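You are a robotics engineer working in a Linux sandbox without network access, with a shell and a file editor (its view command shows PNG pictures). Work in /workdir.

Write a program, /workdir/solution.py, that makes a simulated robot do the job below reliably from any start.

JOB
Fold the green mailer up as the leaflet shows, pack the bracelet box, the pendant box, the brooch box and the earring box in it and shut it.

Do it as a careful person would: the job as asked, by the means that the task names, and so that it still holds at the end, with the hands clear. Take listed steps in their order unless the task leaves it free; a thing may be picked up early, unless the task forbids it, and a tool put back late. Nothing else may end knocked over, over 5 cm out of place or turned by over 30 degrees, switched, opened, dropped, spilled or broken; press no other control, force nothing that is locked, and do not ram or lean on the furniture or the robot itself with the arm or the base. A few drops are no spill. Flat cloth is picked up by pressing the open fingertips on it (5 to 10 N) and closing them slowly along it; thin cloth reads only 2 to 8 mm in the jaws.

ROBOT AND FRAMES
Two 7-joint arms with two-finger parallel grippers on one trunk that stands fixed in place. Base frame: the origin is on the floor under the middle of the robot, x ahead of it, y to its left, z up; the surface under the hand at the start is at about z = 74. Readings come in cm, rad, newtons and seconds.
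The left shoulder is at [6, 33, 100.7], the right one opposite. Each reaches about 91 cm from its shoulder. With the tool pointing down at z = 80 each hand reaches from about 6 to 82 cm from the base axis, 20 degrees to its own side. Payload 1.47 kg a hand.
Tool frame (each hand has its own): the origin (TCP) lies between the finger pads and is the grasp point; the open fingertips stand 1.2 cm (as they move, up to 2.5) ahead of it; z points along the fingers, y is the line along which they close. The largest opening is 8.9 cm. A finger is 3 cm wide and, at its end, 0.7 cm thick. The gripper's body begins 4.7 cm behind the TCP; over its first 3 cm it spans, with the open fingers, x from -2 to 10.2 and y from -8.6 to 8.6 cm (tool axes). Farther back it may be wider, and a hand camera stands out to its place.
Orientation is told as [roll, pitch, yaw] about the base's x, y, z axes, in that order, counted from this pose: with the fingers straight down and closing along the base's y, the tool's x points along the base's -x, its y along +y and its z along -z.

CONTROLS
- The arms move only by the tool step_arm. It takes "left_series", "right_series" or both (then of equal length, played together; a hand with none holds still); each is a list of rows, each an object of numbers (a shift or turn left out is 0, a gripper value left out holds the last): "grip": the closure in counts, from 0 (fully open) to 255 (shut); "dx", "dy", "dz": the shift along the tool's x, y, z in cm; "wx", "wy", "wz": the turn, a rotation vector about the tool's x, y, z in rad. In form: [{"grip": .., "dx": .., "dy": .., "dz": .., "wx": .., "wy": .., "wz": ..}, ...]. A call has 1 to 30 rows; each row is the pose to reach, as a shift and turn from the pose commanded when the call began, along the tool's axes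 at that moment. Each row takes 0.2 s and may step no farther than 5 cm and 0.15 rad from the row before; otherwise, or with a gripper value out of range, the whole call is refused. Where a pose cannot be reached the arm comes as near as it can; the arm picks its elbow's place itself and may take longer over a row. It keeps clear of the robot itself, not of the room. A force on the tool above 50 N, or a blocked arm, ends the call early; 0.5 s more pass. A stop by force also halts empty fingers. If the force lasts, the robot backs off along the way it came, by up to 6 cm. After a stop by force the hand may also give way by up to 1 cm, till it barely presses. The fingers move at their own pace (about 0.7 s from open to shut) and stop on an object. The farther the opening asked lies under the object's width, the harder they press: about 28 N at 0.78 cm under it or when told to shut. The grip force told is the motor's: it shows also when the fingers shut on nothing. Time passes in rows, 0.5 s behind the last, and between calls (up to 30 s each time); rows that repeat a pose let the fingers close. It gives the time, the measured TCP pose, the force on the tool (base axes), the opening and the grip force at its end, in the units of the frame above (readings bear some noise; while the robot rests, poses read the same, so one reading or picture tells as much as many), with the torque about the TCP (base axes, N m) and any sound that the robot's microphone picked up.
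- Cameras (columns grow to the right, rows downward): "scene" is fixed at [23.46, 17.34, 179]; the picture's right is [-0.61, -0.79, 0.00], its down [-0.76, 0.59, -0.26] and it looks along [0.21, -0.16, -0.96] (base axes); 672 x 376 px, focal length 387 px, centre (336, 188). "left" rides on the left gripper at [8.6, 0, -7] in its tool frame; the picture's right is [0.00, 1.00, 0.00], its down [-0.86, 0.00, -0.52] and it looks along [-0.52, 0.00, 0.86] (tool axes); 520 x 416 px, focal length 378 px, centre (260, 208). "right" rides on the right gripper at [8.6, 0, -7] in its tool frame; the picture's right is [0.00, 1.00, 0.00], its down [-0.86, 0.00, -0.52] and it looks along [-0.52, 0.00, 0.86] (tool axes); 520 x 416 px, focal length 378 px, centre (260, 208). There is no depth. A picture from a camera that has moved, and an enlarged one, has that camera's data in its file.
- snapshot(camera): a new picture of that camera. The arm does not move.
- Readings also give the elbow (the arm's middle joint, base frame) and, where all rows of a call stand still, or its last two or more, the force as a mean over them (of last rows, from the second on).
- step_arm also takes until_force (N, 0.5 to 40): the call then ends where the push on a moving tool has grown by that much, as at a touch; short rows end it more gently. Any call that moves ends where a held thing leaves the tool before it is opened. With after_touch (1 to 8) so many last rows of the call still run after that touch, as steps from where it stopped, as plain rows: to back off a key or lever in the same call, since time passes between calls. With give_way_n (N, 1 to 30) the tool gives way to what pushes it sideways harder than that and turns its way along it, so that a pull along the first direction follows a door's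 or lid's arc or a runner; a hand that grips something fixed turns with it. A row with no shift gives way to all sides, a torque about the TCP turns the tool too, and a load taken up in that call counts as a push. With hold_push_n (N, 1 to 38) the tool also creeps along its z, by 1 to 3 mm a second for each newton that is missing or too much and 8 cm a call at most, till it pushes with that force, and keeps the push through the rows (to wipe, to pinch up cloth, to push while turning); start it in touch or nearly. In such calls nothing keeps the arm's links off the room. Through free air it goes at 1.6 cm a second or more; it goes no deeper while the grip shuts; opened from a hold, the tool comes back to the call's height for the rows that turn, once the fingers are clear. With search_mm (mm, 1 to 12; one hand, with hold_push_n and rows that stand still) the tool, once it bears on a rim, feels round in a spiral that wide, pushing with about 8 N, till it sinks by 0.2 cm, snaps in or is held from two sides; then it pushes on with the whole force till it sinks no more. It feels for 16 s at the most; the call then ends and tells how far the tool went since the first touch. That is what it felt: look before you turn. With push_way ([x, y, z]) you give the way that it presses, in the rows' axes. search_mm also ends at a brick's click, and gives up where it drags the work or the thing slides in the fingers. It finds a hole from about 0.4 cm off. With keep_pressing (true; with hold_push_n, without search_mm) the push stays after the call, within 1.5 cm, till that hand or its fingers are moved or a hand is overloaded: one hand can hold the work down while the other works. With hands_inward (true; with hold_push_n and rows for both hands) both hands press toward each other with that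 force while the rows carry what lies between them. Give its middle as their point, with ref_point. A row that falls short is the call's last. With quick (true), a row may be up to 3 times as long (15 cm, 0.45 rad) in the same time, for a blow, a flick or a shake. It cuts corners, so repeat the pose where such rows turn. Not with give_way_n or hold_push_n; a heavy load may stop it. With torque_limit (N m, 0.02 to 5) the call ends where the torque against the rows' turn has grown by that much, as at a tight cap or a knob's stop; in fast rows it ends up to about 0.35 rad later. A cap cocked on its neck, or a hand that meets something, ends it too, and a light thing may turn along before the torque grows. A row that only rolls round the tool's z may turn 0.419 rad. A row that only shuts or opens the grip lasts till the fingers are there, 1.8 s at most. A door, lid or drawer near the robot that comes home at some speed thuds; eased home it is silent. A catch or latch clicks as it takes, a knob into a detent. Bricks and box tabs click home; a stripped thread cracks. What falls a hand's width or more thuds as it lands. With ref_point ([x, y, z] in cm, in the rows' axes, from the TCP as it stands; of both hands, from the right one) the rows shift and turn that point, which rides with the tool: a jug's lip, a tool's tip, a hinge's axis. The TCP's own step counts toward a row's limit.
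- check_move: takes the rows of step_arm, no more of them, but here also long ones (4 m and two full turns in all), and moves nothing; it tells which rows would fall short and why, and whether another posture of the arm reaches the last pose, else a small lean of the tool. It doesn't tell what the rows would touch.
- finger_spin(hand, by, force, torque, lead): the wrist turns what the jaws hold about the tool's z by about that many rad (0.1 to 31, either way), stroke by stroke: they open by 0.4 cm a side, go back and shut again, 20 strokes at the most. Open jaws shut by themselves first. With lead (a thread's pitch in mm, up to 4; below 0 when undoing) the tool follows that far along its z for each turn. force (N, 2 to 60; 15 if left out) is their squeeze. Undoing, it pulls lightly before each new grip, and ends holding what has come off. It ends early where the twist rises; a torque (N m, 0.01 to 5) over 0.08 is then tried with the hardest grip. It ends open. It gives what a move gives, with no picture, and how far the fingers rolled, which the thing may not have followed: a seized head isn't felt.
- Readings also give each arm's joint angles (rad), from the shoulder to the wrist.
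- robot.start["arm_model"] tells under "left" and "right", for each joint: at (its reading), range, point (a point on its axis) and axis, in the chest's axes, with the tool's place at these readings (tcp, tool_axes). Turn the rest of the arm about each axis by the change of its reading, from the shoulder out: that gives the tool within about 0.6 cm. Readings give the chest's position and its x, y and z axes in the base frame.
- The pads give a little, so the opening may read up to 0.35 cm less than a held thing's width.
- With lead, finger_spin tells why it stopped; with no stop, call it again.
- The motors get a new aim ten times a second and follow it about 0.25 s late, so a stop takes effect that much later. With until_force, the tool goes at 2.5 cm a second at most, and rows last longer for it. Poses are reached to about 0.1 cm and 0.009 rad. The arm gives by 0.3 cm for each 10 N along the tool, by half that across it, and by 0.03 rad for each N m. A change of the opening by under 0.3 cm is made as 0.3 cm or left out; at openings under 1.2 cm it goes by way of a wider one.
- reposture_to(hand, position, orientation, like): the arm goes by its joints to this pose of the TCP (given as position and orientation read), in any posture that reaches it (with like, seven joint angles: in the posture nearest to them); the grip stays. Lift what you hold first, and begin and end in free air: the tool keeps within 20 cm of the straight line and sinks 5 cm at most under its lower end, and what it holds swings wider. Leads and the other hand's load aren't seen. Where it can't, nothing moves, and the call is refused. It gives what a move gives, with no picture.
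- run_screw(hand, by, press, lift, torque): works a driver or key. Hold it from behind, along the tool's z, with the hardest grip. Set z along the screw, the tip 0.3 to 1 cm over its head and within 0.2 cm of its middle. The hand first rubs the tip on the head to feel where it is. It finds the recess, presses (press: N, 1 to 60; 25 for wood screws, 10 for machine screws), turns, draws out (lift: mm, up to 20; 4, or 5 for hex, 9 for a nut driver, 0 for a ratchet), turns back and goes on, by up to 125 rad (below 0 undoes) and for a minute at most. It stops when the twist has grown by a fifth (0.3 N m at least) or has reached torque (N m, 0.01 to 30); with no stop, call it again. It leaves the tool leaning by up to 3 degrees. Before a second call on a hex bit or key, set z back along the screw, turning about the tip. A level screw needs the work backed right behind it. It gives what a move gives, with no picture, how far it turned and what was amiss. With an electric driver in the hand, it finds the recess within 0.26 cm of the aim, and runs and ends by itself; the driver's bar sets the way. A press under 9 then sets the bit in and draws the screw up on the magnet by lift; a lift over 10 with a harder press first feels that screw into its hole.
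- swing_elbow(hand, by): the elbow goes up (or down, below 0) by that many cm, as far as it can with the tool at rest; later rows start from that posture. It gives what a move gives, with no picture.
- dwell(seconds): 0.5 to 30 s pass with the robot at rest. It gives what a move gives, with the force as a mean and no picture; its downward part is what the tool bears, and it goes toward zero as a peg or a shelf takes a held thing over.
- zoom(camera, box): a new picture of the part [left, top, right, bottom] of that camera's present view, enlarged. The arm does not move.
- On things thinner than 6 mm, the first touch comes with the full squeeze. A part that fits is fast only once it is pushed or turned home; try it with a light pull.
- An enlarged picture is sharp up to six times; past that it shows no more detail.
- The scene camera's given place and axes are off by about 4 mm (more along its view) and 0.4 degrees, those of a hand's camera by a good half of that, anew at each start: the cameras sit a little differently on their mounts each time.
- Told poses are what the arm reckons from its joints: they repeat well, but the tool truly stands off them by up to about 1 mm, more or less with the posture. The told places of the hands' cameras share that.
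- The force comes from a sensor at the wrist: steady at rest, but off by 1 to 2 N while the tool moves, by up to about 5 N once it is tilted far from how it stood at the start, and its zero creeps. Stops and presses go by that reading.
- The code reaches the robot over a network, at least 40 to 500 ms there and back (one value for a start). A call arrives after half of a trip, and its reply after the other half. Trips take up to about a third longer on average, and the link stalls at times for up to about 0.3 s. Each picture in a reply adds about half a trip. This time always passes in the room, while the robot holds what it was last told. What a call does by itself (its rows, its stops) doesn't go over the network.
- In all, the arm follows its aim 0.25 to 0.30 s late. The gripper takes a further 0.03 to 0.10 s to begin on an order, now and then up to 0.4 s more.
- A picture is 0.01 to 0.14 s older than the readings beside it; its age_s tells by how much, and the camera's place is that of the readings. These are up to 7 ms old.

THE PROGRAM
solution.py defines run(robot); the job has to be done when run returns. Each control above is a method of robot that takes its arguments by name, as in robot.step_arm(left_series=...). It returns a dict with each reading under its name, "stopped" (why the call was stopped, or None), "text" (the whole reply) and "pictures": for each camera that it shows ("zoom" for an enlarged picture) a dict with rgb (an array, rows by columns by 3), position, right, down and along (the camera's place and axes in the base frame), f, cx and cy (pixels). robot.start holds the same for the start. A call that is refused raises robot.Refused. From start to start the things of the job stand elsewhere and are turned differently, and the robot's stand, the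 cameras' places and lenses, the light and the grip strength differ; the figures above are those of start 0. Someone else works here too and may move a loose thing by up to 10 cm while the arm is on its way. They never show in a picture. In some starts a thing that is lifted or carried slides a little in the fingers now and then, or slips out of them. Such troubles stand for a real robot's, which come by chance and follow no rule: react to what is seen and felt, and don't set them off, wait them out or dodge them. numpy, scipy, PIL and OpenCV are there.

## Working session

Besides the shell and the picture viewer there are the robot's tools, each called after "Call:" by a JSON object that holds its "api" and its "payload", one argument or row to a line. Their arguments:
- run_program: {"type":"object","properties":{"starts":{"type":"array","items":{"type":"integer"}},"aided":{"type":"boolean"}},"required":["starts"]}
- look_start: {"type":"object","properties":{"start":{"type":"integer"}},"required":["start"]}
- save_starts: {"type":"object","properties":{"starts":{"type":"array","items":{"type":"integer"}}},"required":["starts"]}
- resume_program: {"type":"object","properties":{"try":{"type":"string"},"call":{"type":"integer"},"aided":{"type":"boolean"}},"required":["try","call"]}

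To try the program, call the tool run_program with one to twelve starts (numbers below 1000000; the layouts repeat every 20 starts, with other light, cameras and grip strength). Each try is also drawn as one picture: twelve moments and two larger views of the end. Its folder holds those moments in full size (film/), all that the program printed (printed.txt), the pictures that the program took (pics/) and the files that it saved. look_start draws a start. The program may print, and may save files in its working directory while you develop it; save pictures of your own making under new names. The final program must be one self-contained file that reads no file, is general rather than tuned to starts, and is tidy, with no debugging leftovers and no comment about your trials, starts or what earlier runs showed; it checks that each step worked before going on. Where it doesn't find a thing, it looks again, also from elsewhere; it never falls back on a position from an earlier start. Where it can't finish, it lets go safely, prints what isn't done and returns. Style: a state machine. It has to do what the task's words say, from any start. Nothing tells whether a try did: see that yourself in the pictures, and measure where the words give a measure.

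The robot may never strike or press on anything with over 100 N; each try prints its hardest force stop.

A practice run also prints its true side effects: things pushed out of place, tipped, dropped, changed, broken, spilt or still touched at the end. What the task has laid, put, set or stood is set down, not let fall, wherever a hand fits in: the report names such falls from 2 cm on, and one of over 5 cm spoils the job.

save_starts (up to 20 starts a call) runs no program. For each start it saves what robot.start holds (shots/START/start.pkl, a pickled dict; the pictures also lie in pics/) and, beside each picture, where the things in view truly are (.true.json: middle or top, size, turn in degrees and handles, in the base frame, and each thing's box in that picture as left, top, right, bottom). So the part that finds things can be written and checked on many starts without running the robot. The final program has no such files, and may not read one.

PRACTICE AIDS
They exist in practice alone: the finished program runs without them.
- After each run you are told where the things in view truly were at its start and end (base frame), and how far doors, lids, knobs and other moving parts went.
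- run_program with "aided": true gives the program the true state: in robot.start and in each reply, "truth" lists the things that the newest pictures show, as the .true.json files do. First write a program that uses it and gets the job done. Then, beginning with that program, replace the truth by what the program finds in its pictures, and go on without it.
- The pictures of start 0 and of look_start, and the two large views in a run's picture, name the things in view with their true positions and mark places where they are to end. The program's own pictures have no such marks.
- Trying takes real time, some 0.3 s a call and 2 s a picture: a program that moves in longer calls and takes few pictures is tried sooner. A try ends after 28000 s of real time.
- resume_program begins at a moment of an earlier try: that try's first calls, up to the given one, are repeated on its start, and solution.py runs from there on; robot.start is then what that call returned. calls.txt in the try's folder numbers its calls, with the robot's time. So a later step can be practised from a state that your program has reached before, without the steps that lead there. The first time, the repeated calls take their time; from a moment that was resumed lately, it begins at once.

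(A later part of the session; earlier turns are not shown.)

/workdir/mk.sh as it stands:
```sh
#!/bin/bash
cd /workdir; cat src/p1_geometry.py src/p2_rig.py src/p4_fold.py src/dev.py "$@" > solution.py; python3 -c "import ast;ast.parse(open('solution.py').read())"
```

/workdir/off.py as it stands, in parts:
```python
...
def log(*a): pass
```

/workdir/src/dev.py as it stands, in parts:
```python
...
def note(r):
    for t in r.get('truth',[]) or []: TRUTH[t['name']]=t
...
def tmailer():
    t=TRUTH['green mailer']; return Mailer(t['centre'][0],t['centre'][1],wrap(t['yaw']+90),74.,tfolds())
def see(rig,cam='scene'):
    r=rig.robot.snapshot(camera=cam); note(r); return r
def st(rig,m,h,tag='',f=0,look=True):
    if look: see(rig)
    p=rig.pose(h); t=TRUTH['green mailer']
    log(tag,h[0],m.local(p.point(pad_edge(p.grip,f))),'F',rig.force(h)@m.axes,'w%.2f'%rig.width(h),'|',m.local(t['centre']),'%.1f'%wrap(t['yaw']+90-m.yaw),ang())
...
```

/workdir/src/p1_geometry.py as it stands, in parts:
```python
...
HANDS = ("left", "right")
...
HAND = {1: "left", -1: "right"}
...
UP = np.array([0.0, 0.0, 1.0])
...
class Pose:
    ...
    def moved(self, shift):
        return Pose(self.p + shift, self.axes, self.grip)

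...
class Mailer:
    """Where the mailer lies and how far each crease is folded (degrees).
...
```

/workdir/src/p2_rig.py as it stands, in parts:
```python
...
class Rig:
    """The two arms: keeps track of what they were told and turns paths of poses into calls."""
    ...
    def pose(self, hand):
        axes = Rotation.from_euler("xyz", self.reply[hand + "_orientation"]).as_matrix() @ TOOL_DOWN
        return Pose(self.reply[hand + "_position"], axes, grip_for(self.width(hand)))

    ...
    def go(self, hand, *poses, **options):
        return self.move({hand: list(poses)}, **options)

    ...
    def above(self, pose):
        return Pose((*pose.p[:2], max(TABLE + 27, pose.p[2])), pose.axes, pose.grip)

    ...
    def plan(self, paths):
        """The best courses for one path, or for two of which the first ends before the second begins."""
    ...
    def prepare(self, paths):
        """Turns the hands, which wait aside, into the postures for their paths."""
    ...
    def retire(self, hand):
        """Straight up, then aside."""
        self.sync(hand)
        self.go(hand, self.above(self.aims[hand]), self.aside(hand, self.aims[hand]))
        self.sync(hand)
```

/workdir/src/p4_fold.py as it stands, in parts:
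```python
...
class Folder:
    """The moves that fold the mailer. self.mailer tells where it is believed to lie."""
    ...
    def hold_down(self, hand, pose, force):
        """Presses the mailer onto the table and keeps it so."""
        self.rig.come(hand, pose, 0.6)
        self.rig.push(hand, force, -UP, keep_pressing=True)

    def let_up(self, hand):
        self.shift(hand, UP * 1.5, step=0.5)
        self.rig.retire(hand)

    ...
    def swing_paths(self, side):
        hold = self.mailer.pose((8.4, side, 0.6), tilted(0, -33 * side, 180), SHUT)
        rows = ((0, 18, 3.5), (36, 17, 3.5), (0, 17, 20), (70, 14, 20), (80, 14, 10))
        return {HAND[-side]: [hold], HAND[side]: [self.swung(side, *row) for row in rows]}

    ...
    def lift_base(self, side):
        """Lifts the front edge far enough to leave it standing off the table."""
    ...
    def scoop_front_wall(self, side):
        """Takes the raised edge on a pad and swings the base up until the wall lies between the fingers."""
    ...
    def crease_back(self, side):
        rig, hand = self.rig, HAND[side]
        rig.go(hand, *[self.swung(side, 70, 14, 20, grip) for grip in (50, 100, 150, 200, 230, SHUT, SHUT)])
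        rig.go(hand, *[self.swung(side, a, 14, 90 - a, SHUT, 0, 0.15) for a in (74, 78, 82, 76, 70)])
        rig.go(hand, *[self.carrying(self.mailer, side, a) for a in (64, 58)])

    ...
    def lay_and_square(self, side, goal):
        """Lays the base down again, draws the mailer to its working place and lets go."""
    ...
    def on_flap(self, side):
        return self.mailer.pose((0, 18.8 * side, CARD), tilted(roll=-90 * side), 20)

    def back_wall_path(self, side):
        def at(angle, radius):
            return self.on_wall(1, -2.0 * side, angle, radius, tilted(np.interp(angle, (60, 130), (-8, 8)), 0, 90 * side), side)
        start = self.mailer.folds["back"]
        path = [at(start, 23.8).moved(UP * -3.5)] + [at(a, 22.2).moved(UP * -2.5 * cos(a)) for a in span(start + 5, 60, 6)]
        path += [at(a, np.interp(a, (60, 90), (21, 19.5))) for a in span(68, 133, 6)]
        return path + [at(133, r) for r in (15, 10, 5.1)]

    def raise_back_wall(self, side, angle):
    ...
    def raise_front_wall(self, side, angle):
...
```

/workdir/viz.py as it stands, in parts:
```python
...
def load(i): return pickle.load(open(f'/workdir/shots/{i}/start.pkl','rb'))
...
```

```bash
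cd /workdir; cat src/p1_geometry.py
```

```text
import collections
import itertools
import math

import cv2
import numpy as np
from scipy import ndimage
from scipy.optimize import least_squares
from scipy.spatial.transform import Rotation

# ----------------------------------------------------------------------------- geometry

HANDS = ("left", "right")
SIDE = {"left": 1, "right": -1}
HAND = {1: "left", -1: "right"}
TOOL_DOWN = np.diag([-1.0, 1.0, -1.0])
UP = np.array([0.0, 0.0, 1.0])


def vec(*values):
    return np.array(values, float)


def unit(v):
    return v / np.linalg.norm(v)


def sin(degrees):
    return math.sin(math.radians(degrees))


def cos(degrees):
    return math.cos(math.radians(degrees))


def wrap(degrees, period=360.0):
    return (degrees + period / 2) % period - period / 2


def turn_about(axis, radians):
    x, y, z = axis
    k = np.array([[0, -z, y], [z, 0, -x], [-y, x, 0]])
    return np.eye(3) + math.sin(radians) * k + (1 - math.cos(radians)) * k @ k


def rot_x(degrees):
    return turn_about((1, 0, 0), math.radians(degrees))


def rot_y(degrees):
    return turn_about((0, 1, 0), math.radians(degrees))


def rot_z(degrees):
    return turn_about((0, 0, 1), math.radians(degrees))


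def rotvec(matrix):
    return cv2.Rodrigues(np.ascontiguousarray(matrix))[0].ravel()


def from_rotvec(vector):
    return cv2.Rodrigues(np.asarray(vector, float))[0]


class Pose:
    """A place of the TCP, the tool's axes, and the grip in counts."""

    def __init__(self, p, axes, grip):
        self.p, self.axes, self.grip = np.asarray(p, float), axes, grip

    def moved(self, shift):
        return Pose(self.p + shift, self.axes, self.grip)

    def with_grip(self, grip):
        return Pose(self.p, self.axes, grip)

    def point(self, local):
        return self.p + self.axes @ local

    def towards(self, other, part):
        turn = from_rotvec(rotvec(self.axes.T @ other.axes) * part)
        return Pose(self.p + (other.p - self.p) * part, self.axes @ turn, other.grip)

    def upright(self):
        """The tool's axes after the least turn that points it straight down."""
        axis = np.cross(self.axes[:, 2], -UP)
        length = np.linalg.norm(axis)
        return self.axes if length < 1e-6 else turn_about(axis / length, math.atan2(length, -self.axes[2, 2])) @ self.axes

    def gap(self, other):
        return np.linalg.norm(other.p - self.p), np.linalg.norm(rotvec(self.axes.T @ other.axes))


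def in_steps(path, step, turn):
    """A path of poses with further ones put in between."""
    poses = [path[0]]
    for a, b in zip(path, path[1:]):
        count = max(1, math.ceil(max(np.array(a.gap(b)) / (step, turn))))
        poses += [a.towards(b, (k + 1) / count) for k in range(count)]
    return poses


# ----------------------------------------------------------------------------- the gripper

OPEN, SHUT = 0, 255
LINK, LINK_OPEN, LINK_SWING = 5.5, math.radians(40.15), 0.85


def link_angle(grip):
    return LINK_OPEN - LINK_SWING * grip / SHUT


def opening(grip):
    return max(0.0, 2 * (0.9 + LINK * math.sin(link_angle(grip))))


def grip_for(width):
    angle = math.asin((min(max(width, 0.0), 8.89) / 2 - 0.9) / LINK)
    return min(SHUT, max(OPEN, (LINK_OPEN - angle) / LINK_SWING * SHUT))


def tip_ahead(grip):
    return LINK * math.cos(link_angle(grip)) - 3.0


def pad_edge(grip, finger):
    """The end of one pad in the tool frame; finger 0 is the middle between the two."""
    return vec(0, finger * opening(grip) / 2, tip_ahead(grip))


def bar(a, b, half_x, half_across):
    """A box from a to b, both (y, z) in the tool frame."""
    a, b = vec(0, *a), vec(0, *b)
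    along = unit(b - a)
    axes = np.column_stack([vec(1, 0, 0), np.cross(along, vec(1, 0, 0)), along])
    return (a + b) / 2, axes, vec(half_x, half_across, np.linalg.norm(b - a) / 2)


class HandShape:
    """The gripper, its camera and the arm's last link as boxes in the tool frame."""

    _made = {}

    @classmethod
    def at(cls, grip):
        key = int(round(grip / 5))
        if key not in cls._made:
            cls._made[key] = cls(key * 5)
        return cls._made[key]

    def __init__(self, grip):
        pad, tip, swing = opening(grip) / 2, tip_ahead(grip), link_angle(grip) + 0.454
        knee = 3.5 + 4.9 * math.sin(swing), -9.1 + 4.9 * math.cos(swing)
        fingers, rest = [], []
        for s in (1, -1):
            fingers += [bar((s * (pad + 0.35), tip - 4), (s * (pad + 0.35), tip), 1.6, 0.35),
                        bar((s * (pad + 1.0), tip - 4.6), (s * (pad + 1.0), tip - 0.8), 0.8, 0.3)]
            rest += [bar((s * (pad + 0.7), tip - 4.2), (s * (pad + 2.9), tip - 6.4), 1.5, 0.65),
                     bar((s * 2.0, -7.6), (s * (pad + 1.3), tip - 4.3), 1.5, 0.7),
                     bar((s * (pad + 2.6), tip - 6.1), (s * knee[0], knee[1]), 0.8, 0.7),
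                     bar((s * 3.5, -9.1), (s * (knee[0] + 0.3), knee[1] + 0.2), 0.8, 0.8)]
        rest += [bar((0, -7.5), (0, -4.7), 2.4, 5.0), bar((0, -11), (0, -7.5), 3.1, 5.0),
                 (vec(9.4, 0, -8.3), rot_y(-31), vec(1.6, 1.6, 1.6)),
                 (vec(6.0, 0, -11.3), rot_y(-31), vec(3.5, 0.7, 0.7))]
        for angle in (0, 45):
            rest += [(vec(0, 0, -13.5), rot_z(angle), vec(3.4, 3.4, 2.5)),
                     (vec(0, 0, -22.5), rot_z(angle), vec(3.5, 3.5, 6.5))]
        boxes = fingers + rest
        self.fingers = len(fingers)
        self.centres, self.axes, self.halves = (np.array(part) for part in zip(*boxes))
        self.outline = []
        for centre, axes, half in boxes:
            ticks = [np.linspace(-h, h, int(h / 1.1) + 2) for h in half]
            grid = np.stack(np.meshgrid(*ticks), -1).reshape(-1, 3)
            self.outline.append(centre + grid[(np.abs(grid) > half - 1e-6).any(1)] @ axes.T)
        self.finger_points = np.vstack(self.outline[:self.fingers])
        self.body_points = np.vstack(self.outline[self.fingers:])
        self.points = np.vstack(self.outline)

    def distances(self, local):
        """How far each point lies from each box (rows: boxes)."""
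        over = np.abs((local[None] - self.centres[:, None]) @ self.axes) - self.halves[:, None]
        return np.linalg.norm(np.maximum(over, 0), axis=2) + np.minimum(over.max(2), 0)


def hand_gap(pose, points, fingers=True):
    """The least distance between a hand and some points."""
    shape = HandShape.at(pose.grip)
    local = (points - pose.p) @ pose.axes
    local = local[(np.abs(local[:, 1]) < 13) & (local[:, 0] > -9) & (local[:, 0] < 16) & (local[:, 2] < 7)]
    if not len(local):
        return 4.0
    return min(4.0, shape.distances(local)[0 if fingers else shape.fingers:].min())


def hand_points(pose, fingers=True):
    shape = HandShape.at(pose.grip)
    return pose.p + (shape.points if fingers else shape.body_points) @ pose.axes.T


# ----------------------------------------------------------------------------- the arms

class ArmModel:
    """Kinematics of one arm, from the joint axes that the robot tells."""

    def __init__(self, told, chest, chest_axes):
        turn = np.array(chest_axes, float).T
        self.home = np.array(told["at"])
        self.low, self.high = np.array(told["range"]).T
        self.points = np.array(told["point"]) @ turn.T + chest
        self.axes = np.array([unit(turn @ a) for a in told["axis"]])
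        self.tcp = turn @ told["tcp"] + chest
        self.tool = Rotation.from_matrix(turn @ np.array(told["tool_axes"]).T).as_matrix()
        self.skews = np.array([[[0, -z, y], [z, 0, -x], [-y, x, 0]] for x, y, z in self.axes])
        self.squares = self.skews @ self.skews

    def forward(self, joints):
        """The TCP, the tool's axes, and each joint's point and axis."""
        change = (joints - self.home)[:, None, None]
        turns = np.eye(3) + np.sin(change) * self.skews + (1 - np.cos(change)) * self.squares
        turn, shift = np.eye(3), np.zeros(3)
        points, axes = np.empty((7, 3)), np.empty((7, 3))
        for i in range(7):
            points[i], axes[i] = turn @ self.points[i] + shift, turn @ self.axes[i]
            turn = turn @ turns[i]
            shift = points[i] - turn @ self.points[i]
        return turn @ self.tcp + shift, turn @ self.tool, points, axes

    def seeds(self, pose):
        """Postures to start a search from: the arm swung toward the pose, the wrist rolled either way."""
        joints = self.home.copy()
        there, here = pose.point(vec(0, 0, -25)) - self.points[1], self.tcp - self.points[1]
        joints[0] += (math.atan2(there[1], there[0]) - math.atan2(here[1], here[0])) * self.axes[0, 2]
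        _, tool, _, axes = self.forward(joints)
        turn = tool.T @ pose.axes
        roll = joints[6] + math.atan2(turn[1, 0] - turn[0, 1], turn[0, 0] + turn[1, 1]) * (axes[6] @ tool[:, 2])
        rolls = [r for r in roll + 2 * math.pi * np.arange(-1, 2) if abs(r) < 3.9]
        return [np.append(joints[:6], np.clip(r, self.low[6] + 0.1, self.high[6] - 0.1)) for r in rolls]

    def solve(self, pose, joints, rounds=25):
        """The joint angles near the given ones that reach a pose, or None."""
        joints = np.array(joints, float)
        for _ in range(rounds):
            tcp, tool, points, axes = self.forward(joints)
            miss = np.concatenate([(pose.p - tcp) / 25, rotvec(pose.axes @ tool.T)])
            if np.abs(miss).max() < 2e-3:
                return joints
            jacobian = np.vstack([np.cross(axes, tcp - points).T / 25, axes.T])
            stuck = (joints <= self.low + 0.061) | (joints >= self.high - 0.061)
            jacobian[:, stuck & (np.sign(jacobian.T @ miss) == np.sign(joints - (self.low + self.high) / 2))] = 0
            step = jacobian.T @ np.linalg.solve(jacobian @ jacobian.T + 1e-3 * np.eye(6), miss)
            joints = np.clip(joints + step * min(1.0, 0.5 / np.abs(step).max(initial=1e-9)),
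                             self.low + 0.06, self.high - 0.06)
        return None

    def swivels(self, pose, joints):
        """The postures that reach the same pose with the elbow swung to either side."""
        found = [joints]
        for way in (1, -1):
            now, last = joints, None
            for _ in range(4):
                tcp, _, points, axes = self.forward(now)
                idle = np.linalg.svd(np.vstack([np.cross(axes, tcp - points).T / 25, axes.T]))[2][-1]
                last = idle * (way if last is None else np.sign(idle @ last))
                now = self.solve(pose, np.clip(now + 0.4 * last, self.low, self.high))
                if now is None:
                    break
                found.append(now)
        return found

    def follow(self, poses, joints):
        """The joint angles along poses, as the robot would pick them; or None."""
        found = []
        for pose in poses:
            joints = self.solve(pose, joints)
            if joints is None:
                return None
            found.append(joints)
        return np.array(found)

    def balls(self, joints):
        """Centres of spheres (see BALL_RADII) that cover the arm down to the gripper."""
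        tcp, tool, points, axes = self.forward(joints)
        shoulder, elbow, wrist = points[1], points[3], points[5]
        centres = [shoulder - UP * 22, shoulder - UP * 11, shoulder, (shoulder + points[2]) / 2, points[2]]
        centres += [elbow + (wrist - elbow) * t for t in (0, 0.2, 0.4, 0.6, 0.8)]
        centres += [wrist - axes[5] * 4, wrist + axes[5] * 4] + [tcp - tool[:, 2] * back for back in (29, 23, 17)]
        return np.array(centres)


BALL_RADII = np.array([6.5] * 5 + [6.5, 6.5, 6.0, 6.5, 6.5] + [4.5] * 2 + [4.5, 4.2, 4.0])


# ----------------------------------------------------------------------------- the mailer

CARD = 0.3
WALL_X, WALL_Y, WALL_H = 5.65, 9.83, 5.9


def mirrored(half):
    return half + [(x, -y) for x, y in reversed(half)]


def blank_panels():
    """Each panel's parent, a point of its crease, the crease's axis and its outline when flat."""
    notch = [(-10.49 - 1.08 * (1 - cos(a)), 1.08 * sin(a)) for a in (15, 45, 70, 90)]
    ear = [(5.95, 9.49), (5.95, 14.2), (6.4, 14.72), (9.7, 14.72), (11.1, 12.2), (11.3, 9.49)]
    wing = [(11.8, 8.72), (11.95, 9.6), (12.3, 10.3), (12.95, 11.2), (14.0, 12.2), (16.45, 13.72),
            (20.05, 13.72), (21.95, 8.72)]
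    tuck = [(22.5, 8.24)] + [(25.57 + 2.3 * sin(a), 5.94 + 2.3 * cos(a)) for a in (0, 22, 45, 68, 90)]
    panels = {
        "base": (None, (0, 0), (0, 1), mirrored([(-WALL_X, WALL_Y), (WALL_X, WALL_Y)])),
        "front": ("base", (-WALL_X, 0), (0, 1), mirrored(notch + [(-11.57, 9.55), (-WALL_X, 9.55)])),
        "back": ("base", (WALL_X, 0), (0, -1), mirrored([(WALL_X, 9.55), (11.54, 9.55)])),
        "lid": ("back", (11.54, 0), (0, -1), mirrored([(11.54, 8.77), (22.5, 8.77)])),
        "tuck": ("lid", (22.5, 0), (0, -1), mirrored(tuck)),
    }
    for s in (1, -1):
        for name, parent, crease, outline in (
                ("front ear", "front", 9.49, [(-x, y) for x, y in ear]),
                ("back ear", "back", 9.49, ear),
                ("wing", "lid", 8.72, wing),
                ("outer", "base", WALL_Y, [(-5.8, WALL_Y), (-5.8, 15.73), (5.8, 15.73), (5.8, WALL_Y)]),
                ("top", ("outer", s), 15.73, [(-5.35, 15.73), (-5.35, 16.4), (5.35, 16.4), (5.35, 15.73)]),
                ("inner", ("top", s), 16.4, [(-5.33, 16.4), (-5.07, 22.1), (5.07, 22.1), (5.33, 16.4)])):
            panels[name, s] = (parent, (0, s * crease), (s, 0), [(x, s * y) for x, y in outline])
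    return panels


PANELS = blank_panels()


def panel_grid(outline, pitch=0.9):
    """Points all over a flat panel, its rim included."""
    rim = np.array(outline, float)
    points = [a + (b - a) * t for a, b in zip(rim, np.roll(rim, -1, 0))
              for t in np.arange(0, 1, pitch / max(np.linalg.norm(b - a), pitch))]
    contour = rim.astype(np.float32)
    points += [(x, y) for x in np.arange(rim[:, 0].min(), rim[:, 0].max(), 1.3 * pitch)
               for y in np.arange(rim[:, 1].min(), rim[:, 1].max(), 1.3 * pitch)
               if cv2.pointPolygonTest(contour, (x, y), True) > 0.3]
    return np.column_stack([np.array(points), np.zeros(len(points))])


PANEL_GRIDS = {name: panel_grid(panel[3]) for name, panel in PANELS.items()}


class Mailer:
    """Where the mailer lies and how far each crease is folded (degrees).

    Its own frame: x from the base's middle toward the lid, y to the left, z up from the table.
    """

    def __init__(self, x, y, yaw, table, folds=None):
        self.origin, self.yaw = vec(x, y, table), yaw
        self.axes = rot_z(yaw)
        self.folds = dict.fromkeys(PANELS, 0.0)
        self.folds.update(folds or {})

    def folded(self, folds):
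        return Mailer(self.origin[0], self.origin[1], self.yaw, self.origin[2], {**self.folds, **folds})

    def shifted(self, x, y):
        return Mailer(*self.world((x, y, 0))[:2], self.yaw, self.origin[2], self.folds)

    def towards(self, other, part):
        x, y, table = self.origin + (other.origin - self.origin) * part
        return Mailer(x, y, self.yaw + (other.yaw - self.yaw) * part, table, self.folds)

    def world(self, local):
        return self.origin + np.asarray(local, float) @ self.axes.T

    def local(self, world):
        return (np.asarray(world, float) - self.origin) @ self.axes

    def placing(self, name):
        """Turn and shift that take a panel's flat coordinates (z from mid-card) to the mailer's frame."""
        parent, point, axis, _ = PANELS[name]
        if parent is None:
            return np.eye(3), UP * CARD / 2
        turn, shift = self.placing(parent)
        own, point = turn_about((*axis, 0), math.radians(self.folds[name])), vec(*point, 0)
        return turn @ own, shift + turn @ (point - own @ point)

    def on(self, name, flat):
        turn, shift = self.placing(name)
        return np.asarray(flat, float) @ turn.T + shift

    def points(self, without=()):
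        return self.world(np.vstack([self.on(n, PANEL_GRIDS[n]) for n in PANELS if n not in without]))

    def pose(self, place, turn, grip, feature=None):
        """The hand, turned from straight down, with a point of it (its tip) at a place in this frame."""
        axes = self.axes @ turn @ TOOL_DOWN
        return Pose(self.world(place) - axes @ (pad_edge(grip, 0) if feature is None else feature), axes, grip)
```

```bash
cd /workdir; cat src/p2_rig.py; cat src/dev.py | cut -c1-300
```

```text
# ----------------------------------------------------------------------------- moving the robot

class Trouble(Exception):
    """A step could not be done."""


Course = collections.namedtuple("Course", "mark start balls lead")
TABLE = 74.0
ROOM_WIDTH = {"left": 51.0, "right": 62.0}


class Rig:
    """The two arms: keeps track of what they were told and turns paths of poses into calls."""

    def __init__(self, robot):
        self.robot, self.reply = robot, robot.start
        chest = np.array(self.reply["chest position"])
        self.arms = {h: ArmModel(ARM_MODEL(robot)[h], chest, self.reply["chest axes"]) for h in HANDS}
        self.aims = {}
        for hand in HANDS:
            self.sync(hand, grip_for(self.width(hand)))

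    def width(self, hand):
        return self.reply[hand + "_gripper_width"]

    def force(self, hand):
        return np.array(self.reply[hand + "_ft_force"])

    def joints(self, hand):
        return np.array(self.reply[hand + "_joint angles"])

    def pose(self, hand):
        axes = Rotation.from_euler("xyz", self.reply[hand + "_orientation"]).as_matrix() @ TOOL_DOWN
        return Pose(self.reply[hand + "_position"], axes, grip_for(self.width(hand)))

    def sync(self, hand, grip=None):
        """Takes the measured pose for the commanded one."""
        self.aims[hand] = self.pose(hand).with_grip(self.aims[hand].grip if grip is None else grip)

    def call(self, name, **arguments):
        self.reply = getattr(self.robot, name)(**arguments)
        return self.reply

    def rows(self, paths, step, turn):
        """The paths cut into equally many poses, no farther apart than a step."""
        now, rows = {h: self.aims[h] for h in paths}, {h: [] for h in paths}
        for i in range(max(map(len, paths.values()))):
            goals = {h: path[min(i, len(path) - 1)] for h, path in paths.items()}
            gaps = np.array([now[h].gap(goal) for h, goal in goals.items()])
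            count = max(1, math.ceil((gaps / (step, turn)).max() - 1e-6))
            for h, goal in goals.items():
                rows[h] += [now[h].towards(goal, (k + 1) / count) for k in range(count)]
            now = goals
        return rows

    def series(self, hand, poses):
        start, series = self.aims[hand], []
        for pose in poses:
            values = [*(pose.p - start.p) @ start.axes, *rotvec(start.axes.T @ pose.axes), pose.grip]
            series.append({k: round(float(v), 5) for k, v in zip(("dx", "dy", "dz", "wx", "wy", "wz", "grip"), values)})
        return series

    def move(self, paths, step=4.0, turn=0.13, **options):
        """Plays paths (lists of poses, by hand) together. True if it ended at a touch that was asked for."""
        rows = self.rows(paths, step, turn)
        while any(rows.values()):
            count = min(30, int(2.8 / turn), *map(len, rows.values()))
            self.call("step_arm", **{h + "_series": self.series(h, r[:count]) for h, r in rows.items()}, **options)
            for hand, poses in rows.items():
                self.aims[hand] = poses[count - 1]
            if self.reply["stopped"] or "hold_push_n" in options:
                for hand in rows:
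                    self.sync(hand)
            if self.reply["stopped"]:
                if "until_force" in options and "limit" not in self.reply["stopped"]:
                    return True
                raise Trouble(self.reply["stopped"].split(";")[0])
            rows = {h: r[count:] for h, r in rows.items()}
        return False

    def go(self, hand, *poses, **options):
        return self.move({hand: list(poses)}, **options)

    def shift(self, hand, by, **options):
        return self.go(hand, self.aims[hand].moved(by), **options)

    def grip(self, hand, grip):
        self.go(hand, self.aims[hand].with_grip(grip))

    def push(self, hand, force, way, poses=None, rows=8, **options):
        """Presses along a way with a steady force, standing still or following poses."""
        way = [float(v) for v in way @ self.aims[hand].axes]
        return self.move({hand: poses or [self.aims[hand]] * rows}, hold_push_n=force, push_way=way, **options)

    def aside(self, hand, pose):
        """The waiting place of a hand: high on its own side, upright, and rolled like a pose."""
        return Pose((38, 30 * SIDE[hand], TABLE + 29), pose.upright(), pose.grip)

    def above(self, pose):
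        return Pose((*pose.p[:2], max(TABLE + 27, pose.p[2])), pose.axes, pose.grip)

    def courses(self, hand, path):
        """The ways in which an arm can go from aside along a path, each with a mark (1 is good, under 0 is bad)."""
        arm, found = self.arms[hand], []
        lead = in_steps([path[0], self.above(path[0]), self.aside(hand, path[0])], 9, 0.35)
        work = in_steps(path, 9, 0.35)
        for seed in arm.seeds(path[0]):
            first = arm.solve(path[0], seed)
            for joints in [] if first is None else arm.swivels(path[0], first):
                back, on = arm.follow(lead, joints), arm.follow(work, joints)
                if back is None or on is None:
                    continue
                angles = np.vstack([back[::-1], on])
                balls = np.array([arm.balls(j) for j in angles])
                room = np.minimum(angles - arm.low, arm.high - angles).min()
                side_room = (ROOM_WIDTH[hand] - balls[..., 1] * SIDE[hand] - BALL_RADII).min()
                column = np.linalg.norm(balls[:, -5:, None] - balls[:, None, :4], axis=3).min() - 12
                mark = min(1.0, (room - 0.06) / 0.2, side_room / 3, column / 4, (balls[:, 4:, 2].min() - TABLE - 6) / 4,
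                           (balls[..., 0].min() + 14) / 4, (1.3 - np.abs(np.diff(angles, axis=0)).max()) / 0.6)
                found.append(Course(mark + 0.01 * (balls[:, 5, 2].mean() - TABLE - 55), angles[0], balls, len(lead)))
        return found

    def plan(self, paths):
        """The best courses for one path, or for two of which the first ends before the second begins."""
        options = [self.courses(hand, path) for hand, path in paths.items()]
        best = -math.inf, None
        for courses in itertools.product(*options):
            mark = min(course.mark for course in courses) + 0.1 * sum(course.mark for course in courses)
            if len(courses) == 2 and mark > best[0]:
                first, second = courses
                gaps = np.linalg.norm(first.balls[-1][:, None, None] - second.balls[None], axis=3)
                mark = min(mark, ((gaps - BALL_RADII[:, None, None] - BALL_RADII).min() + 1) / 3)
            if mark > best[0]:
                best = mark, courses
        return best

    def prepare(self, paths):
        """Turns the hands, which wait aside, into the postures for their paths."""
        mark, courses = self.plan(paths)
        log('  plan',list(paths),round(mark,2))
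        if mark < -0.3:
            raise Trouble("the arms cannot reach the work")
        for (hand, path), course in zip(paths.items(), courses):
            wait = self.aside(hand, path[0])
            angles = Rotation.from_matrix(wait.axes @ TOOL_DOWN).as_euler("xyz")
            self.call("reposture_to", hand=hand, position=wait.p.tolist(), orientation=angles.tolist(),
                      like=course.start.tolist())
            self.sync(hand)
            if self.reply["stopped"]:
                raise Trouble(self.reply["stopped"])

    def come(self, hand, pose, gap=3.0):
        """From aside to a little over a pose."""
        self.go(hand, self.above(pose), pose.moved(UP * (gap + 4)))
        self.go(hand, pose.moved(UP * gap), step=1.5)

    def retire(self, hand):
        """Straight up, then aside."""
        self.sync(hand)
        self.go(hand, self.above(self.aims[hand]), self.aside(hand, self.aims[hand]))
        self.sync(hand)


np.set_printoptions(precision=2, suppress=True, linewidth=200)
LOG=open('log.txt','w')
def log(*a): print(*a,file=LOG,flush=True)
TRUTH={}
def ARM_MODEL(robot):
    return robot.start.get('arm_model') or ARMS_SAVED
def note(r):
    for t in r.get('truth',[]) or []: TRUTH[t['name']]=t
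_call=Rig.call
def _c(self,name,**a):
    r=_call(self,name,**a); note(r)
    if r.get('stopped'): log('   STOP',name,r['stopped'][:110])
    return r
Rig.call=_c
NAMES={'front':'front wall','back':'back wall','lid':'lid','tuck':'tuck flap','front ear':'front ear','back ear':'back ear','outer':'outer wall','top':'wall top','inner':'inner wall','wing':'lid wing'}
def tname(k): return 'green mailer '+(NAMES[k] if isinstance(k,str) else HAND[k[1]]+' '+NAMES[k[0]])
def tfolds(): return {k:TRUTH[tname(k)]['now'] for k in PANELS if k!='base' and tname(k) in TRUTH}
def short(k): return k[:2] if isinstance(k,str) else HAND[k[1]][0].upper()+''.join(w[0] for w in k[0].split())
def ang(least=1.5): return ' '.join('%s=%.1f'%(short(k),v) for k,v in tfolds().items() if abs(v)>least)
def tmailer():
    t=TRUTH['green mailer']; return Mailer(t['centre'][0],t['centre'][1],wrap(t['yaw']+90),74.,tfolds())
def see(rig,cam='scene'):
    r=rig.robot.snapshot(camera=cam); note(r); return r
def st(rig,m,h,tag='',f=0,look=True):
    if look: see(rig)
    p=rig.pose(h); t=TRUTH['green mailer']
    log(tag,h[0],m.local(p.point(pad_edge(p.grip,f))),'F',rig.force(h)@m.axes,'w%.2f'%rig.width(h),'|',m.local(t['centre']),'%.1f'%wrap(t['yaw']+90-m.yaw),ang())
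ARMS_SAVED={"left": {"at": [0.67858, -0.31538, -0.26128, 2.10853, -0.08221, 1.33902, -2.69322], "range": [[-3.05433, 3.05433], [-2.02458, 2.05949], [-3.05433, 3.05433], [-0.05236, 3.15905], [-3.05433, 3.05433], [-1.65806, 3.10669], [-3.05433, 3.05433]], "point": [[6.0, 33.0, 0.0], [6.0, 33.0, 0.0], 
```

```bash
cd /workdir; cat src/p4_fold.py; cat src/e6.py; cat off.py; cat t1.py
```

```text
# ----------------------------------------------------------------------------- folding

def tilted(back=0.0, left=0.0, roll=0.0):
    """A turn of the upright hand: rolled about itself, its top leaning to the left and toward the lid."""
    return rot_y(back) @ rot_x(-left) @ rot_z(roll)


def span(first, last, pitch):
    return np.linspace(first, last, math.ceil(abs(last - first) / pitch) + 1)


class Folder:
    """The moves that fold the mailer. self.mailer tells where it is believed to lie."""

    def __init__(self, rig):
        self.rig, self.mailer = rig, None

    def local(self, hand, feature=None):
        pose = self.rig.pose(hand)
        return self.mailer.local(pose.point(pad_edge(self.rig.aims[hand].grip, 0) if feature is None else feature))

    def shift(self, hand, *shifts, step=2.0):
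        """Moves a hand from where it truly is by shifts in the mailer's frame."""
        self.rig.sync(hand)
        places = np.cumsum(shifts, axis=0) @ self.mailer.axes.T
        self.rig.go(hand, *[self.rig.aims[hand].moved(p) for p in places], step=step)
        self.rig.sync(hand)

    def hold_down(self, hand, pose, force):
        """Presses the mailer onto the table and keeps it so."""
        self.rig.come(hand, pose, 0.6)
        self.rig.push(hand, force, -UP, keep_pressing=True)

    def let_up(self, hand):
        self.shift(hand, UP * 1.5, step=0.5)
        self.rig.retire(hand)

    # The back crease is broken in from the front: the base is swung up while the back wall is held flat.

    def swung(self, side, angle, radius, lean, grip=OPEN, finger=1, off=0.0):
        """The lifting hand at the front wall while the base is swung up by an angle."""
        place = (WALL_X - radius * cos(angle) + off * sin(angle), 3.5 * side, radius * sin(angle) + off * cos(angle))
        return self.mailer.pose(place, tilted(-lean, 0, 90 * side), grip, pad_edge(grip, finger * side))

    def swing_paths(self, side):
        hold = self.mailer.pose((8.4, side, 0.6), tilted(0, -33 * side, 180), SHUT)
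        rows = ((0, 18, 3.5), (36, 17, 3.5), (0, 17, 20), (70, 14, 20), (80, 14, 10))
        return {HAND[-side]: [hold], HAND[side]: [self.swung(side, *row) for row in rows]}

    def lift_edge(self, hand, outward, length, first, last, force):
        """Takes a panel's edge up along its arc by the friction of a pad that is pushed against it."""
        for start, end in zip(span(first, last, 20), span(first, last, 20)[1:]):
            pose, middle = self.rig.aims[hand], (start + end) / 2
            arc = [pose.moved(length * (outward * (cos(a) - cos(start)) + UP * (sin(a) - sin(start))))
                   for a in span(start, end, 1.6)[1:]]
            self.rig.push(hand, force, -outward * cos(middle) - UP * sin(middle), arc)

    def lift_base(self, side):
        """Lifts the front edge far enough to leave it standing off the table."""
        rig, hand, inward = self.rig, HAND[side], self.mailer.axes[:, 0]
        rig.come(hand, self.swung(side, 0, 17.9, 3.5), 0.7)
        rig.go(hand, self.swung(side, 0, 17.9, 3.5, off=-0.08), step=0.3)
        rig.push(hand, 7, inward, rows=10)
        self.mailer = self.mailer.shifted(self.local(hand, pad_edge(OPEN, side))[0] + 11.52, 0)
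        self.lift_edge(hand, -inward, 17.2, 0, 38, 6)
        self.shift(hand, vec(-5, 0, 0))

    def scoop_front_wall(self, side):
        """Takes the raised edge on a pad and swings the base up until the wall lies between the fingers."""
        rig, hand, inward = self.rig, HAND[side], self.mailer.axes[:, 0]
        rig.go(hand, self.swung(side, 22, 21, 20), self.swung(side, 0, 18, 20, off=2.5))
        rig.go(hand, self.swung(side, 0, 17.8, 20, off=0.2), step=0.6)
        rig.push(hand, 4, inward, rows=12)
        self.lift_edge(hand, -inward, 17.2, 7, 47, 4)
        rig.go(hand, self.swung(side, 55, 14.8, 20), self.swung(side, 63, 14.3, 20), self.swung(side, 70, 14, 20), step=1.2)

    def crease_back(self, side):
        rig, hand = self.rig, HAND[side]
        rig.go(hand, *[self.swung(side, 70, 14, 20, grip) for grip in (50, 100, 150, 200, 230, SHUT, SHUT)])
        rig.go(hand, *[self.swung(side, a, 14, 90 - a, SHUT, 0, 0.15) for a in (74, 78, 82, 76, 70)])
        rig.go(hand, *[self.carrying(self.mailer, side, a) for a in (64, 58)])

    def carrying(self, mailer, side, base=0.0, wall=70.0):
        """The hand that holds the front wall, with the base swung up by an angle."""
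        hinge = vec(WALL_X - 2 * WALL_X * cos(base), 3.5 * side, 0.15 + 0.3 * cos(base) + 2 * WALL_X * sin(base))
        return mailer.pose(hinge + 2.7 * vec(-cos(wall), 0, sin(wall)), tilted(wall - 90, 0, 90 * side), SHUT)

    def lay_and_square(self, side, goal):
        """Lays the base down again, draws the mailer to its working place and lets go."""
        rig, hand = self.rig, HAND[side]
        rig.go(hand, *[self.carrying(self.mailer, side, a) for a in span(52, 0, 7)])
        rig.go(hand, *[self.carrying(self.mailer.towards(goal, t), side) for t in span(0, 1, 0.07)])
        self.mailer = goal
        rig.go(hand, self.carrying(goal, side, wall=58))
        rig.go(hand, *[goal.pose((-7.3 - 0.5 * k, 3.5 * side, 2.6 - 0.3 * k), tilted(-32, 0, 90 * side), grip, pad_edge(grip, side))
                       for k, grip in enumerate((230, 190, 150, 110, 70))])
        self.shift(hand, vec(-2.5, 0, -0.3), vec(-0.5, 0, 4))
        rig.retire(hand)

    # A crease springs back by about 60 degrees, so the long walls are folded that far past upright.

    def on_wall(self, end, y, angle, radius, turn, finger):
        """The shut hand with an edge of its tip on the outside of the front (-1) or back (1) wall."""
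        place = (end * (WALL_X + radius * cos(angle) + 0.15 * sin(angle)), y, 0.15 + radius * sin(angle) - 0.15 * cos(angle))
        return self.mailer.pose(place, turn, SHUT, vec(0, finger * 0.7, tip_ahead(SHUT)))

    def press_wall(self, hand, end, y, turn, finger, angle):
        """Presses a wall that is folded far over on, until its measured angle is the one asked."""
        rig, aim, reached = self.rig, 133.0, 133.0
        for _ in range(6):
            aim += min(10.0, angle - reached + 0.5)
            rig.go(hand, self.on_wall(end, y, aim, 5.1, turn, finger), step=0.3)
            x, _, z = self.local(hand, vec(0, finger * 0.7, tip_ahead(SHUT)))
            reached = math.degrees(math.atan2(z - 0.15, end * x - WALL_X)) + 1.7
            log('   press',round(aim,1),round(reached,1),rig.force(hand)@self.mailer.axes); see(rig); log('     ',ang(),self.mailer.local(TRUTH['green mailer']['centre']))
            if reached > angle - 0.7 or np.linalg.norm(rig.force(hand)) > 34:
                break
        rig.go(hand, *[self.on_wall(end, y, a, 5.1, turn, finger) for a in span(aim, 130, 5)])

    def on_flap(self, side):
        return self.mailer.pose((0, 18.8 * side, CARD), tilted(roll=-90 * side), 20)

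    def back_wall_path(self, side):
        def at(angle, radius):
            return self.on_wall(1, -2.0 * side, angle, radius, tilted(np.interp(angle, (60, 130), (-8, 8)), 0, 90 * side), side)
        start = self.mailer.folds["back"]
        path = [at(start, 23.8).moved(UP * -3.5)] + [at(a, 22.2).moved(UP * -2.5 * cos(a)) for a in span(start + 5, 60, 6)]
        path += [at(a, np.interp(a, (60, 90), (21, 19.5))) for a in span(68, 133, 6)]
        return path + [at(133, r) for r in (15, 10, 5.1)]

    def raise_back_wall(self, side, angle):
        rig, hand, path = self.rig, HAND[side], self.back_wall_path(side)
        rig.come(hand, path[0]); 
        rig.go(hand, path[0], step=1.5); st(rig,self.mailer,hand,'hook')
        rig.go(hand, *path[1:6]); st(rig,self.mailer,hand,'o1')
        rig.go(hand, *path[6:-3]); st(rig,self.mailer,hand,'over')
        rig.go(hand, *path[-3:], step=2.5); st(rig,self.mailer,hand,'down')
        self.press_wall(hand, 1, -2.0 * side, tilted(8, 0, 90 * side), side, angle)
        rig.go(hand, *path[:-16:-1])
        rig.go(hand, rig.above(rig.aims[hand]))

    def front_wall_path(self, side):
        def at(angle, radius=5.1):
            return self.on_wall(-1, -4.0 * side, angle, radius, tilted(np.interp(angle, (40, 110), (-32, -18)), 0, 90 * side), -side)
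        return [at(10, 8.5)] + [at(a) for a in span(14, 133, 8)]

    def raise_front_wall(self, side, angle):
        rig, hand, path = self.rig, HAND[side], self.front_wall_path(side)
        rig.come(hand, path[0])
        rig.go(hand, *path, step=1.5); st(rig,self.mailer,hand,'over')
        self.press_wall(hand, -1, -4.0 * side, tilted(-18, 0, 90 * side), -side, angle)
        rig.go(hand, *path[:-9:-1])
        self.shift(hand, vec(-1.5, 0, 0))
        rig.retire(hand)
def run(robot):
    note(robot.start); rig=Rig(robot); f=Folder(rig); see(rig); m=f.mailer=tmailer()
    s=1 if m.world((-11,0,0))[1]<0 else -1
    F,G=HAND[s],HAND[-s]
    hold,path=f.swing_plan(s)
    rig.ready(F,path,74); f.hold_down(G,hold,28); f.fetch(F,path)
    f.lift_base(s); st(rig,f.mailer,F,'lifted')
    f.scoop_front_wall(s); st(rig,f.mailer,F,'scooped')
    f.crease_back(s); st(rig,f.mailer,F,'creased')
    f.let_up(G); st(rig,f.mailer,F,'up')
    x,y=m.origin[:2]
    f.lay_and_square(s,Mailer(min(x,max(x-5,38)),y*.5,0,74)); st(rig,f.mailer,F,'laid')
    s=-1; F,G=HAND[s],HAND[-s]
    f.mailer=tmailer(); f.hold_flap(-s); st(rig,f.mailer,G,'hold'); f.mailer=tmailer()
    f.raise_back_wall(s,150); st(rig,f.mailer,F,'BACK'); f.mailer=tmailer()
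    f.raise_front_wall(s,150); st(rig,f.mailer,F,'FRONT')
    f.let_up(G); st(rig,f.mailer,G,'end')
exec(open('/workdir/viz.py').read()); exec(open('/workdir/src/p2_rig.py').read())
np.set_printoptions(precision=2, suppress=True, linewidth=200)
def ARM_MODEL(r): return r.start['arm_model']
class FR:
    def __init__(s,i): s.start=load(i)
def rig_of(i): return Rig(FR(i))
def hh(a,b): return min(hand_gap(a,hand_points(b)),hand_gap(b,hand_points(a)))
exec(open('/workdir/src/p4_fold.py').read())
def log(*a): pass
exec(open('/workdir/off.py').read())
import time
for i in range(20):
    rig=rig_of(i); f=Folder(rig); m=f.mailer=true_mailer(i); m.yaw=wrap(m.yaw); out=[]; t=time.time()
    x,y=m.origin[:2]; goal=Mailer(min(x,max(x-5,38)),y*.5,0,74,{'back':35})
    for s in (1,-1):
        out.append(HAND[s][0]); P=f.swing_paths(s)
        out+= [round(rig.plan(P)[0],2)]
        out.append('(%.2f)'%rig.plan({HAND[s]:P[HAND[s]]+[f.carrying(m,s,50),f.carrying(m,s),f.carrying(goal,s),f.carrying(goal,s,wall=58)]})[0])
    f.mailer=goal
    for s in (1,-1):
        out+=['|',round(rig.plan({HAND[-s]:[f.on_flap(-s)],HAND[s]:f.back_wall_path(s)[::3]})[0],2),round(rig.plan({HAND[-s]:[f.on_flap(-s)],HAND[s]:f.front_wall_path(s)[::4]})[0],2)]
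    print(i,m.origin[:2],round(m.yaw),*out,round(time.time()-t,1))
print(hh(P['left'][0],f.swung(s,82,14,8,SHUT,0)),min(hh(f.on_flap(-s),p) for p in f.back_wall_path(s)+f.front_wall_path(s)))
```

View /workdir/start0/pics/000_scene.png

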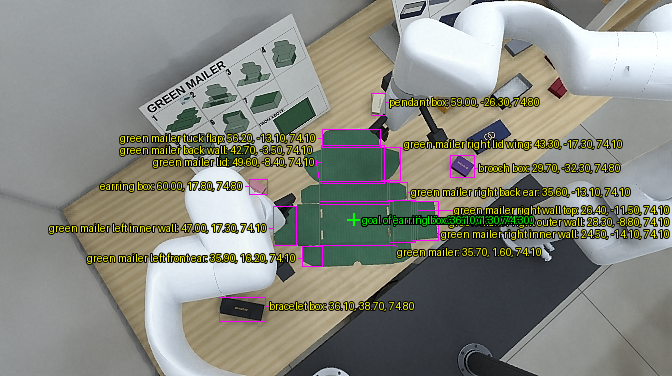

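```bash
cd /workdir; cat viz.py; ls v | tail -50; python3 -c "
import json
t=json.load(open('shots/0/pics/000_scene.true.json')) if False else None
"; ls shots/0 shots/0/pics
```

```text
import numpy as np, cv2, json, pickle
exec(open('/workdir/src/p1_geometry.py').read())
def cam(eye,at,f=700,w=520,h=416):
    eye=np.array(eye,float);a=unit(np.array(at,float)-eye);r=unit(np.cross(a,UP));d=np.cross(a,r)
    return dict(position=eye,along=a,right=r,down=d,f=f,cx=w/2,cy=h/2,rgb=np.full((h,w,3),235,np.uint8))
def proj(pic,P):
    d=np.asarray(P,float)-np.array(pic['position']); z=d@np.array(pic['along'])
    return np.stack([pic['cx']+pic['f']*(d@np.array(pic['right']))/z, pic['cy']+pic['f']*(d@np.array(pic['down']))/z],-1),z
FACES=[[0,1,3,2],[4,5,7,6],[0,1,5,4],[2,3,7,6],[0,2,6,4],[1,3,7,5]]
CORN=np.array([[x,y,z] for x in(-1,1) for y in(-1,1) for z in(-1,1)],float)
def polys(m,poses):
    out=[]
    if m is not None:
        for n,p in PANELS.items(): out.append((m.world(m.on(n,[(x,y,0) for x,y in p[3]])),(70,150,80)))
    for k,pose in enumerate(poses):
        s=HandShape.at(pose.grip)
        for c,a,h in zip(s.centres,s.axes,s.halves):
            P=pose.p+(c+(CORN*h)@a.T)@pose.axes.T
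            for f in FACES: out.append((P[f],(200,120,120) if k==0 else (120,140,220)))
    return out
def render(pic,m,poses,text=''):
    im=pic['rgb'].copy();h,w=im.shape[:2];zb=np.full((h,w),1e9)
    v,u=np.mgrid[:h,:w];rays=pic['along']+((u-pic['cx'])/pic['f'])[...,None]*pic['right']+((v-pic['cy'])/pic['f'])[...,None]*pic['down']
    for P,col in polys(m,poses):
        uv,z=proj(pic,P)
        if z.min()<1: continue
        n=unit(np.cross(P[1]-P[0],P[-1]-P[0]));mk=np.zeros((h,w),np.uint8);q=np.round(uv).astype(np.int32)
        cv2.fillPoly(mk,[q],1);cv2.polylines(mk,[q],True,2);i=np.nonzero(mk)
        t=((P[0]-pic['position'])@n)/(rays[i]@n+1e-9);t=np.clip(t,z.min(),z.max());ok=t<zb[i]+.02;j=(i[0][ok],i[1][ok]);zb[j]=t[ok]
        sh=.6+.4*abs(n@unit(vec(.3,.5,.8)));im[j]=(np.array(col)*sh*np.where(mk[j]==2,.55,1)[:,None]).astype(np.uint8)
    cv2.putText(im,text,(4,14),0,.45,(0,0,0));return im
def arms_of(start):
    return {h:ArmModel(start['arm_model'][h],np.array(start['chest position']),start['chest axes']) for h in HANDS}
def load(i): return pickle.load(open(f'/workdir/shots/{i}/start.pkl','rb'))
def truth(i):
    T={}
    for c in ['scene','left','right']:
        for t in json.load(open(f'/workdir/shots/{i}/pics/000_{c}.true.json'))['things']: T[t['name']]=t
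    return T
def true_mailer(i):
    t=truth(i)['green mailer'];return Mailer(t['centre'][0],t['centre'][1],t['yaw']+90,74.)
def save(name,ims,cols):
    ims=list(ims)
    while len(ims)%cols: ims.append(ims[0]*0)
    cv2.imwrite('/workdir/v/'+name+'.png',np.vstack([np.hstack(ims[i:i+cols]) for i in range(0,len(ims),cols)])[...,::-1])
a.png
b.png
rect.png
sc0.png
sc12.png
sc18.png
sc6.png
shots/0:
pics
start.pkl

shots/0/pics:
000_left.json
000_left.png
000_left.true.json
000_right.json
000_right.png
000_right.true.json
000_scene.json
000_scene.png
000_scene.true.json
```

```bash
cd /workdir; python3 - <<'E'
import re
s=open('src/p2_rig.py').read()
s=s.replace('''        self.go(hand, self.above(pose), pose.moved(UP * (gap + 4)))''','''        self.go(hand, self.above(pose), pose.moved(UP * (gap + 4)))''')
open('src/p2_rig.py','w').write(s)
E
cat > src/e6.py <<'E'
def best_side(rig,paths_of):
    marks={s:rig.plan(paths_of(s))[0] for s in (1,-1)}
    log('marks',marks)
    return max(marks,key=marks.get)
def run(robot):
    note(robot.start); rig=Rig(robot); f=Folder(rig); see(rig); m=f.mailer=tmailer()
    for h in HANDS: rig.retire(h)
    s=best_side(rig,f.swing_paths)
    F,G=HAND[s],HAND[-s]
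    P=f.swing_paths(s); rig.prepare(P)
    f.hold_down(G,P[G][0],28)
    f.lift_base(s); st(rig,f.mailer,F,'lifted')
    f.scoop_front_wall(s); st(rig,f.mailer,F,'scooped')
    f.crease_back(s); st(rig,f.mailer,F,'creased')
    f.let_up(G); st(rig,f.mailer,F,'up')
    x,y=m.origin[:2]
    f.lay_and_square(s,Mailer(min(x,max(x-5,38)),y*.5,0,74)); st(rig,f.mailer,F,'laid')
    f.mailer=tmailer()
    paths=lambda s:{HAND[-s]:[f.on_flap(-s)],HAND[s]:f.back_wall_path(s)[::3]}
    s=best_side(rig,paths); F,G=HAND[s],HAND[-s]
    rig.prepare(paths(s)); f.hold_down(G,f.on_flap(-s),33); st(rig,f.mailer,G,'hold'); f.mailer=tmailer()
    f.raise_back_wall(s,150); st(rig,f.mailer,F,'BACK'); f.mailer=tmailer()
    rig.retire(F)
    f.raise_front_wall(s,150); st(rig,f.mailer,F,'FRONT')
    f.let_up(G); st(rig,f.mailer,G,'end')
E
./mk.sh src/e6.py; python3 t1.py | tail -22
```

```text
0 [35.7  1.6] -36 l 0.56 (0.49) r 1.19 (1.10) | 1.18 -1.31 | 1.18 1.0 0.7
1 [36.1  9.5] -38 l 0.0 (-0.10) r -0.24 (1.09) | 1.14 -0.24 | 1.06 0.97 0.6
2 [ 34.1 -12.5] 22 l 1.17 (1.09) r -0.48 (-0.57) | 1.16 0.18 | 0.42 -inf 0.6
3 [35.1 -8.5] 2 l 1.2 (1.10) r 0.87 (0.50) | 1.17 0.12 | 1.19 1.09 0.6
4 [31.3 -7.6] -8 l 1.18 (1.10) r 0.05 (-0.04) | 0.97 -0.68 | 0.34 -0.01 0.6
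5 [42.2 -2.5] 12 l 1.15 (1.10) r 1.05 (0.95) | 1.16 -0.63 | 1.17 0.73 0.6
6 [39.   2.3] -2 l 0.96 (0.87) r 1.2 (1.10) | 1.17 -0.24 | 1.17 0.9 0.6
7 [ 37.6 -14.8] 13 l 1.18 (1.08) r 0.48 (0.20) | -inf 0.94 | 1.19 0.58 0.6
8 [44.8  7.7] -11 l 0.82 (0.73) r 1.18 (1.09) | 1.17 -0.41 | -inf 1.19 0.6
9 [39.4 -6.5] 34 l 1.17 (1.09) r 0.67 (0.57) | 1.08 0.37 | 1.18 1.19 0.6
10 [36.4  3.4] -36 l 0.47 (0.88) r 1.19 (1.10) | 1.18 -0.69 | 1.17 1.19 0.6
11 [42.   9.4] 2 l 0.91 (0.82) r 1.19 (1.09) | 1.18 -0.98 | 1.15 1.19 0.6
12 [45.5 -8.3] -7 l 1.17 (1.09) r 1.17 (1.11) | -inf -0.83 | 1.17 1.12 0.6
13 [43.3 -3. ] 5 l 1.15 (1.10) r 1.14 (1.05) | 1.16 -0.6 | 1.17 1.19 0.6
14 [34.7 -9.2] 11 l 1.19 (1.10) r 0.69 (0.35) | 1.17 0.06 | 1.19 0.37 0.6
15 [56.6  4.3] -26 l 1.16 (1.08) r 1.11 (1.06) | -inf 1.19 | -inf 1.19 0.5
16 [40.7 -4.4] -21 l 1.17 (1.07) r 0.09 (-0.01) | 1.16 0.37 | -inf -inf 0.6
17 [43.1 -6.3] -27 l 1.18 (1.10) r 0.09 (-0.00) | 1.16 0.54 | -inf 0.37 0.6
18 [40.9  2.6] 0 l 1.01 (0.97) r 1.19 (1.10) | 0.91 -0.3 | 1.17 0.7 0.6
19 [39.5  4.3] 7 l 1.19 (1.10) r 1.2 (1.10) | 1.18 -0.47 | 1.16 1.19 0.6
4.0 0.4241162736466739
```

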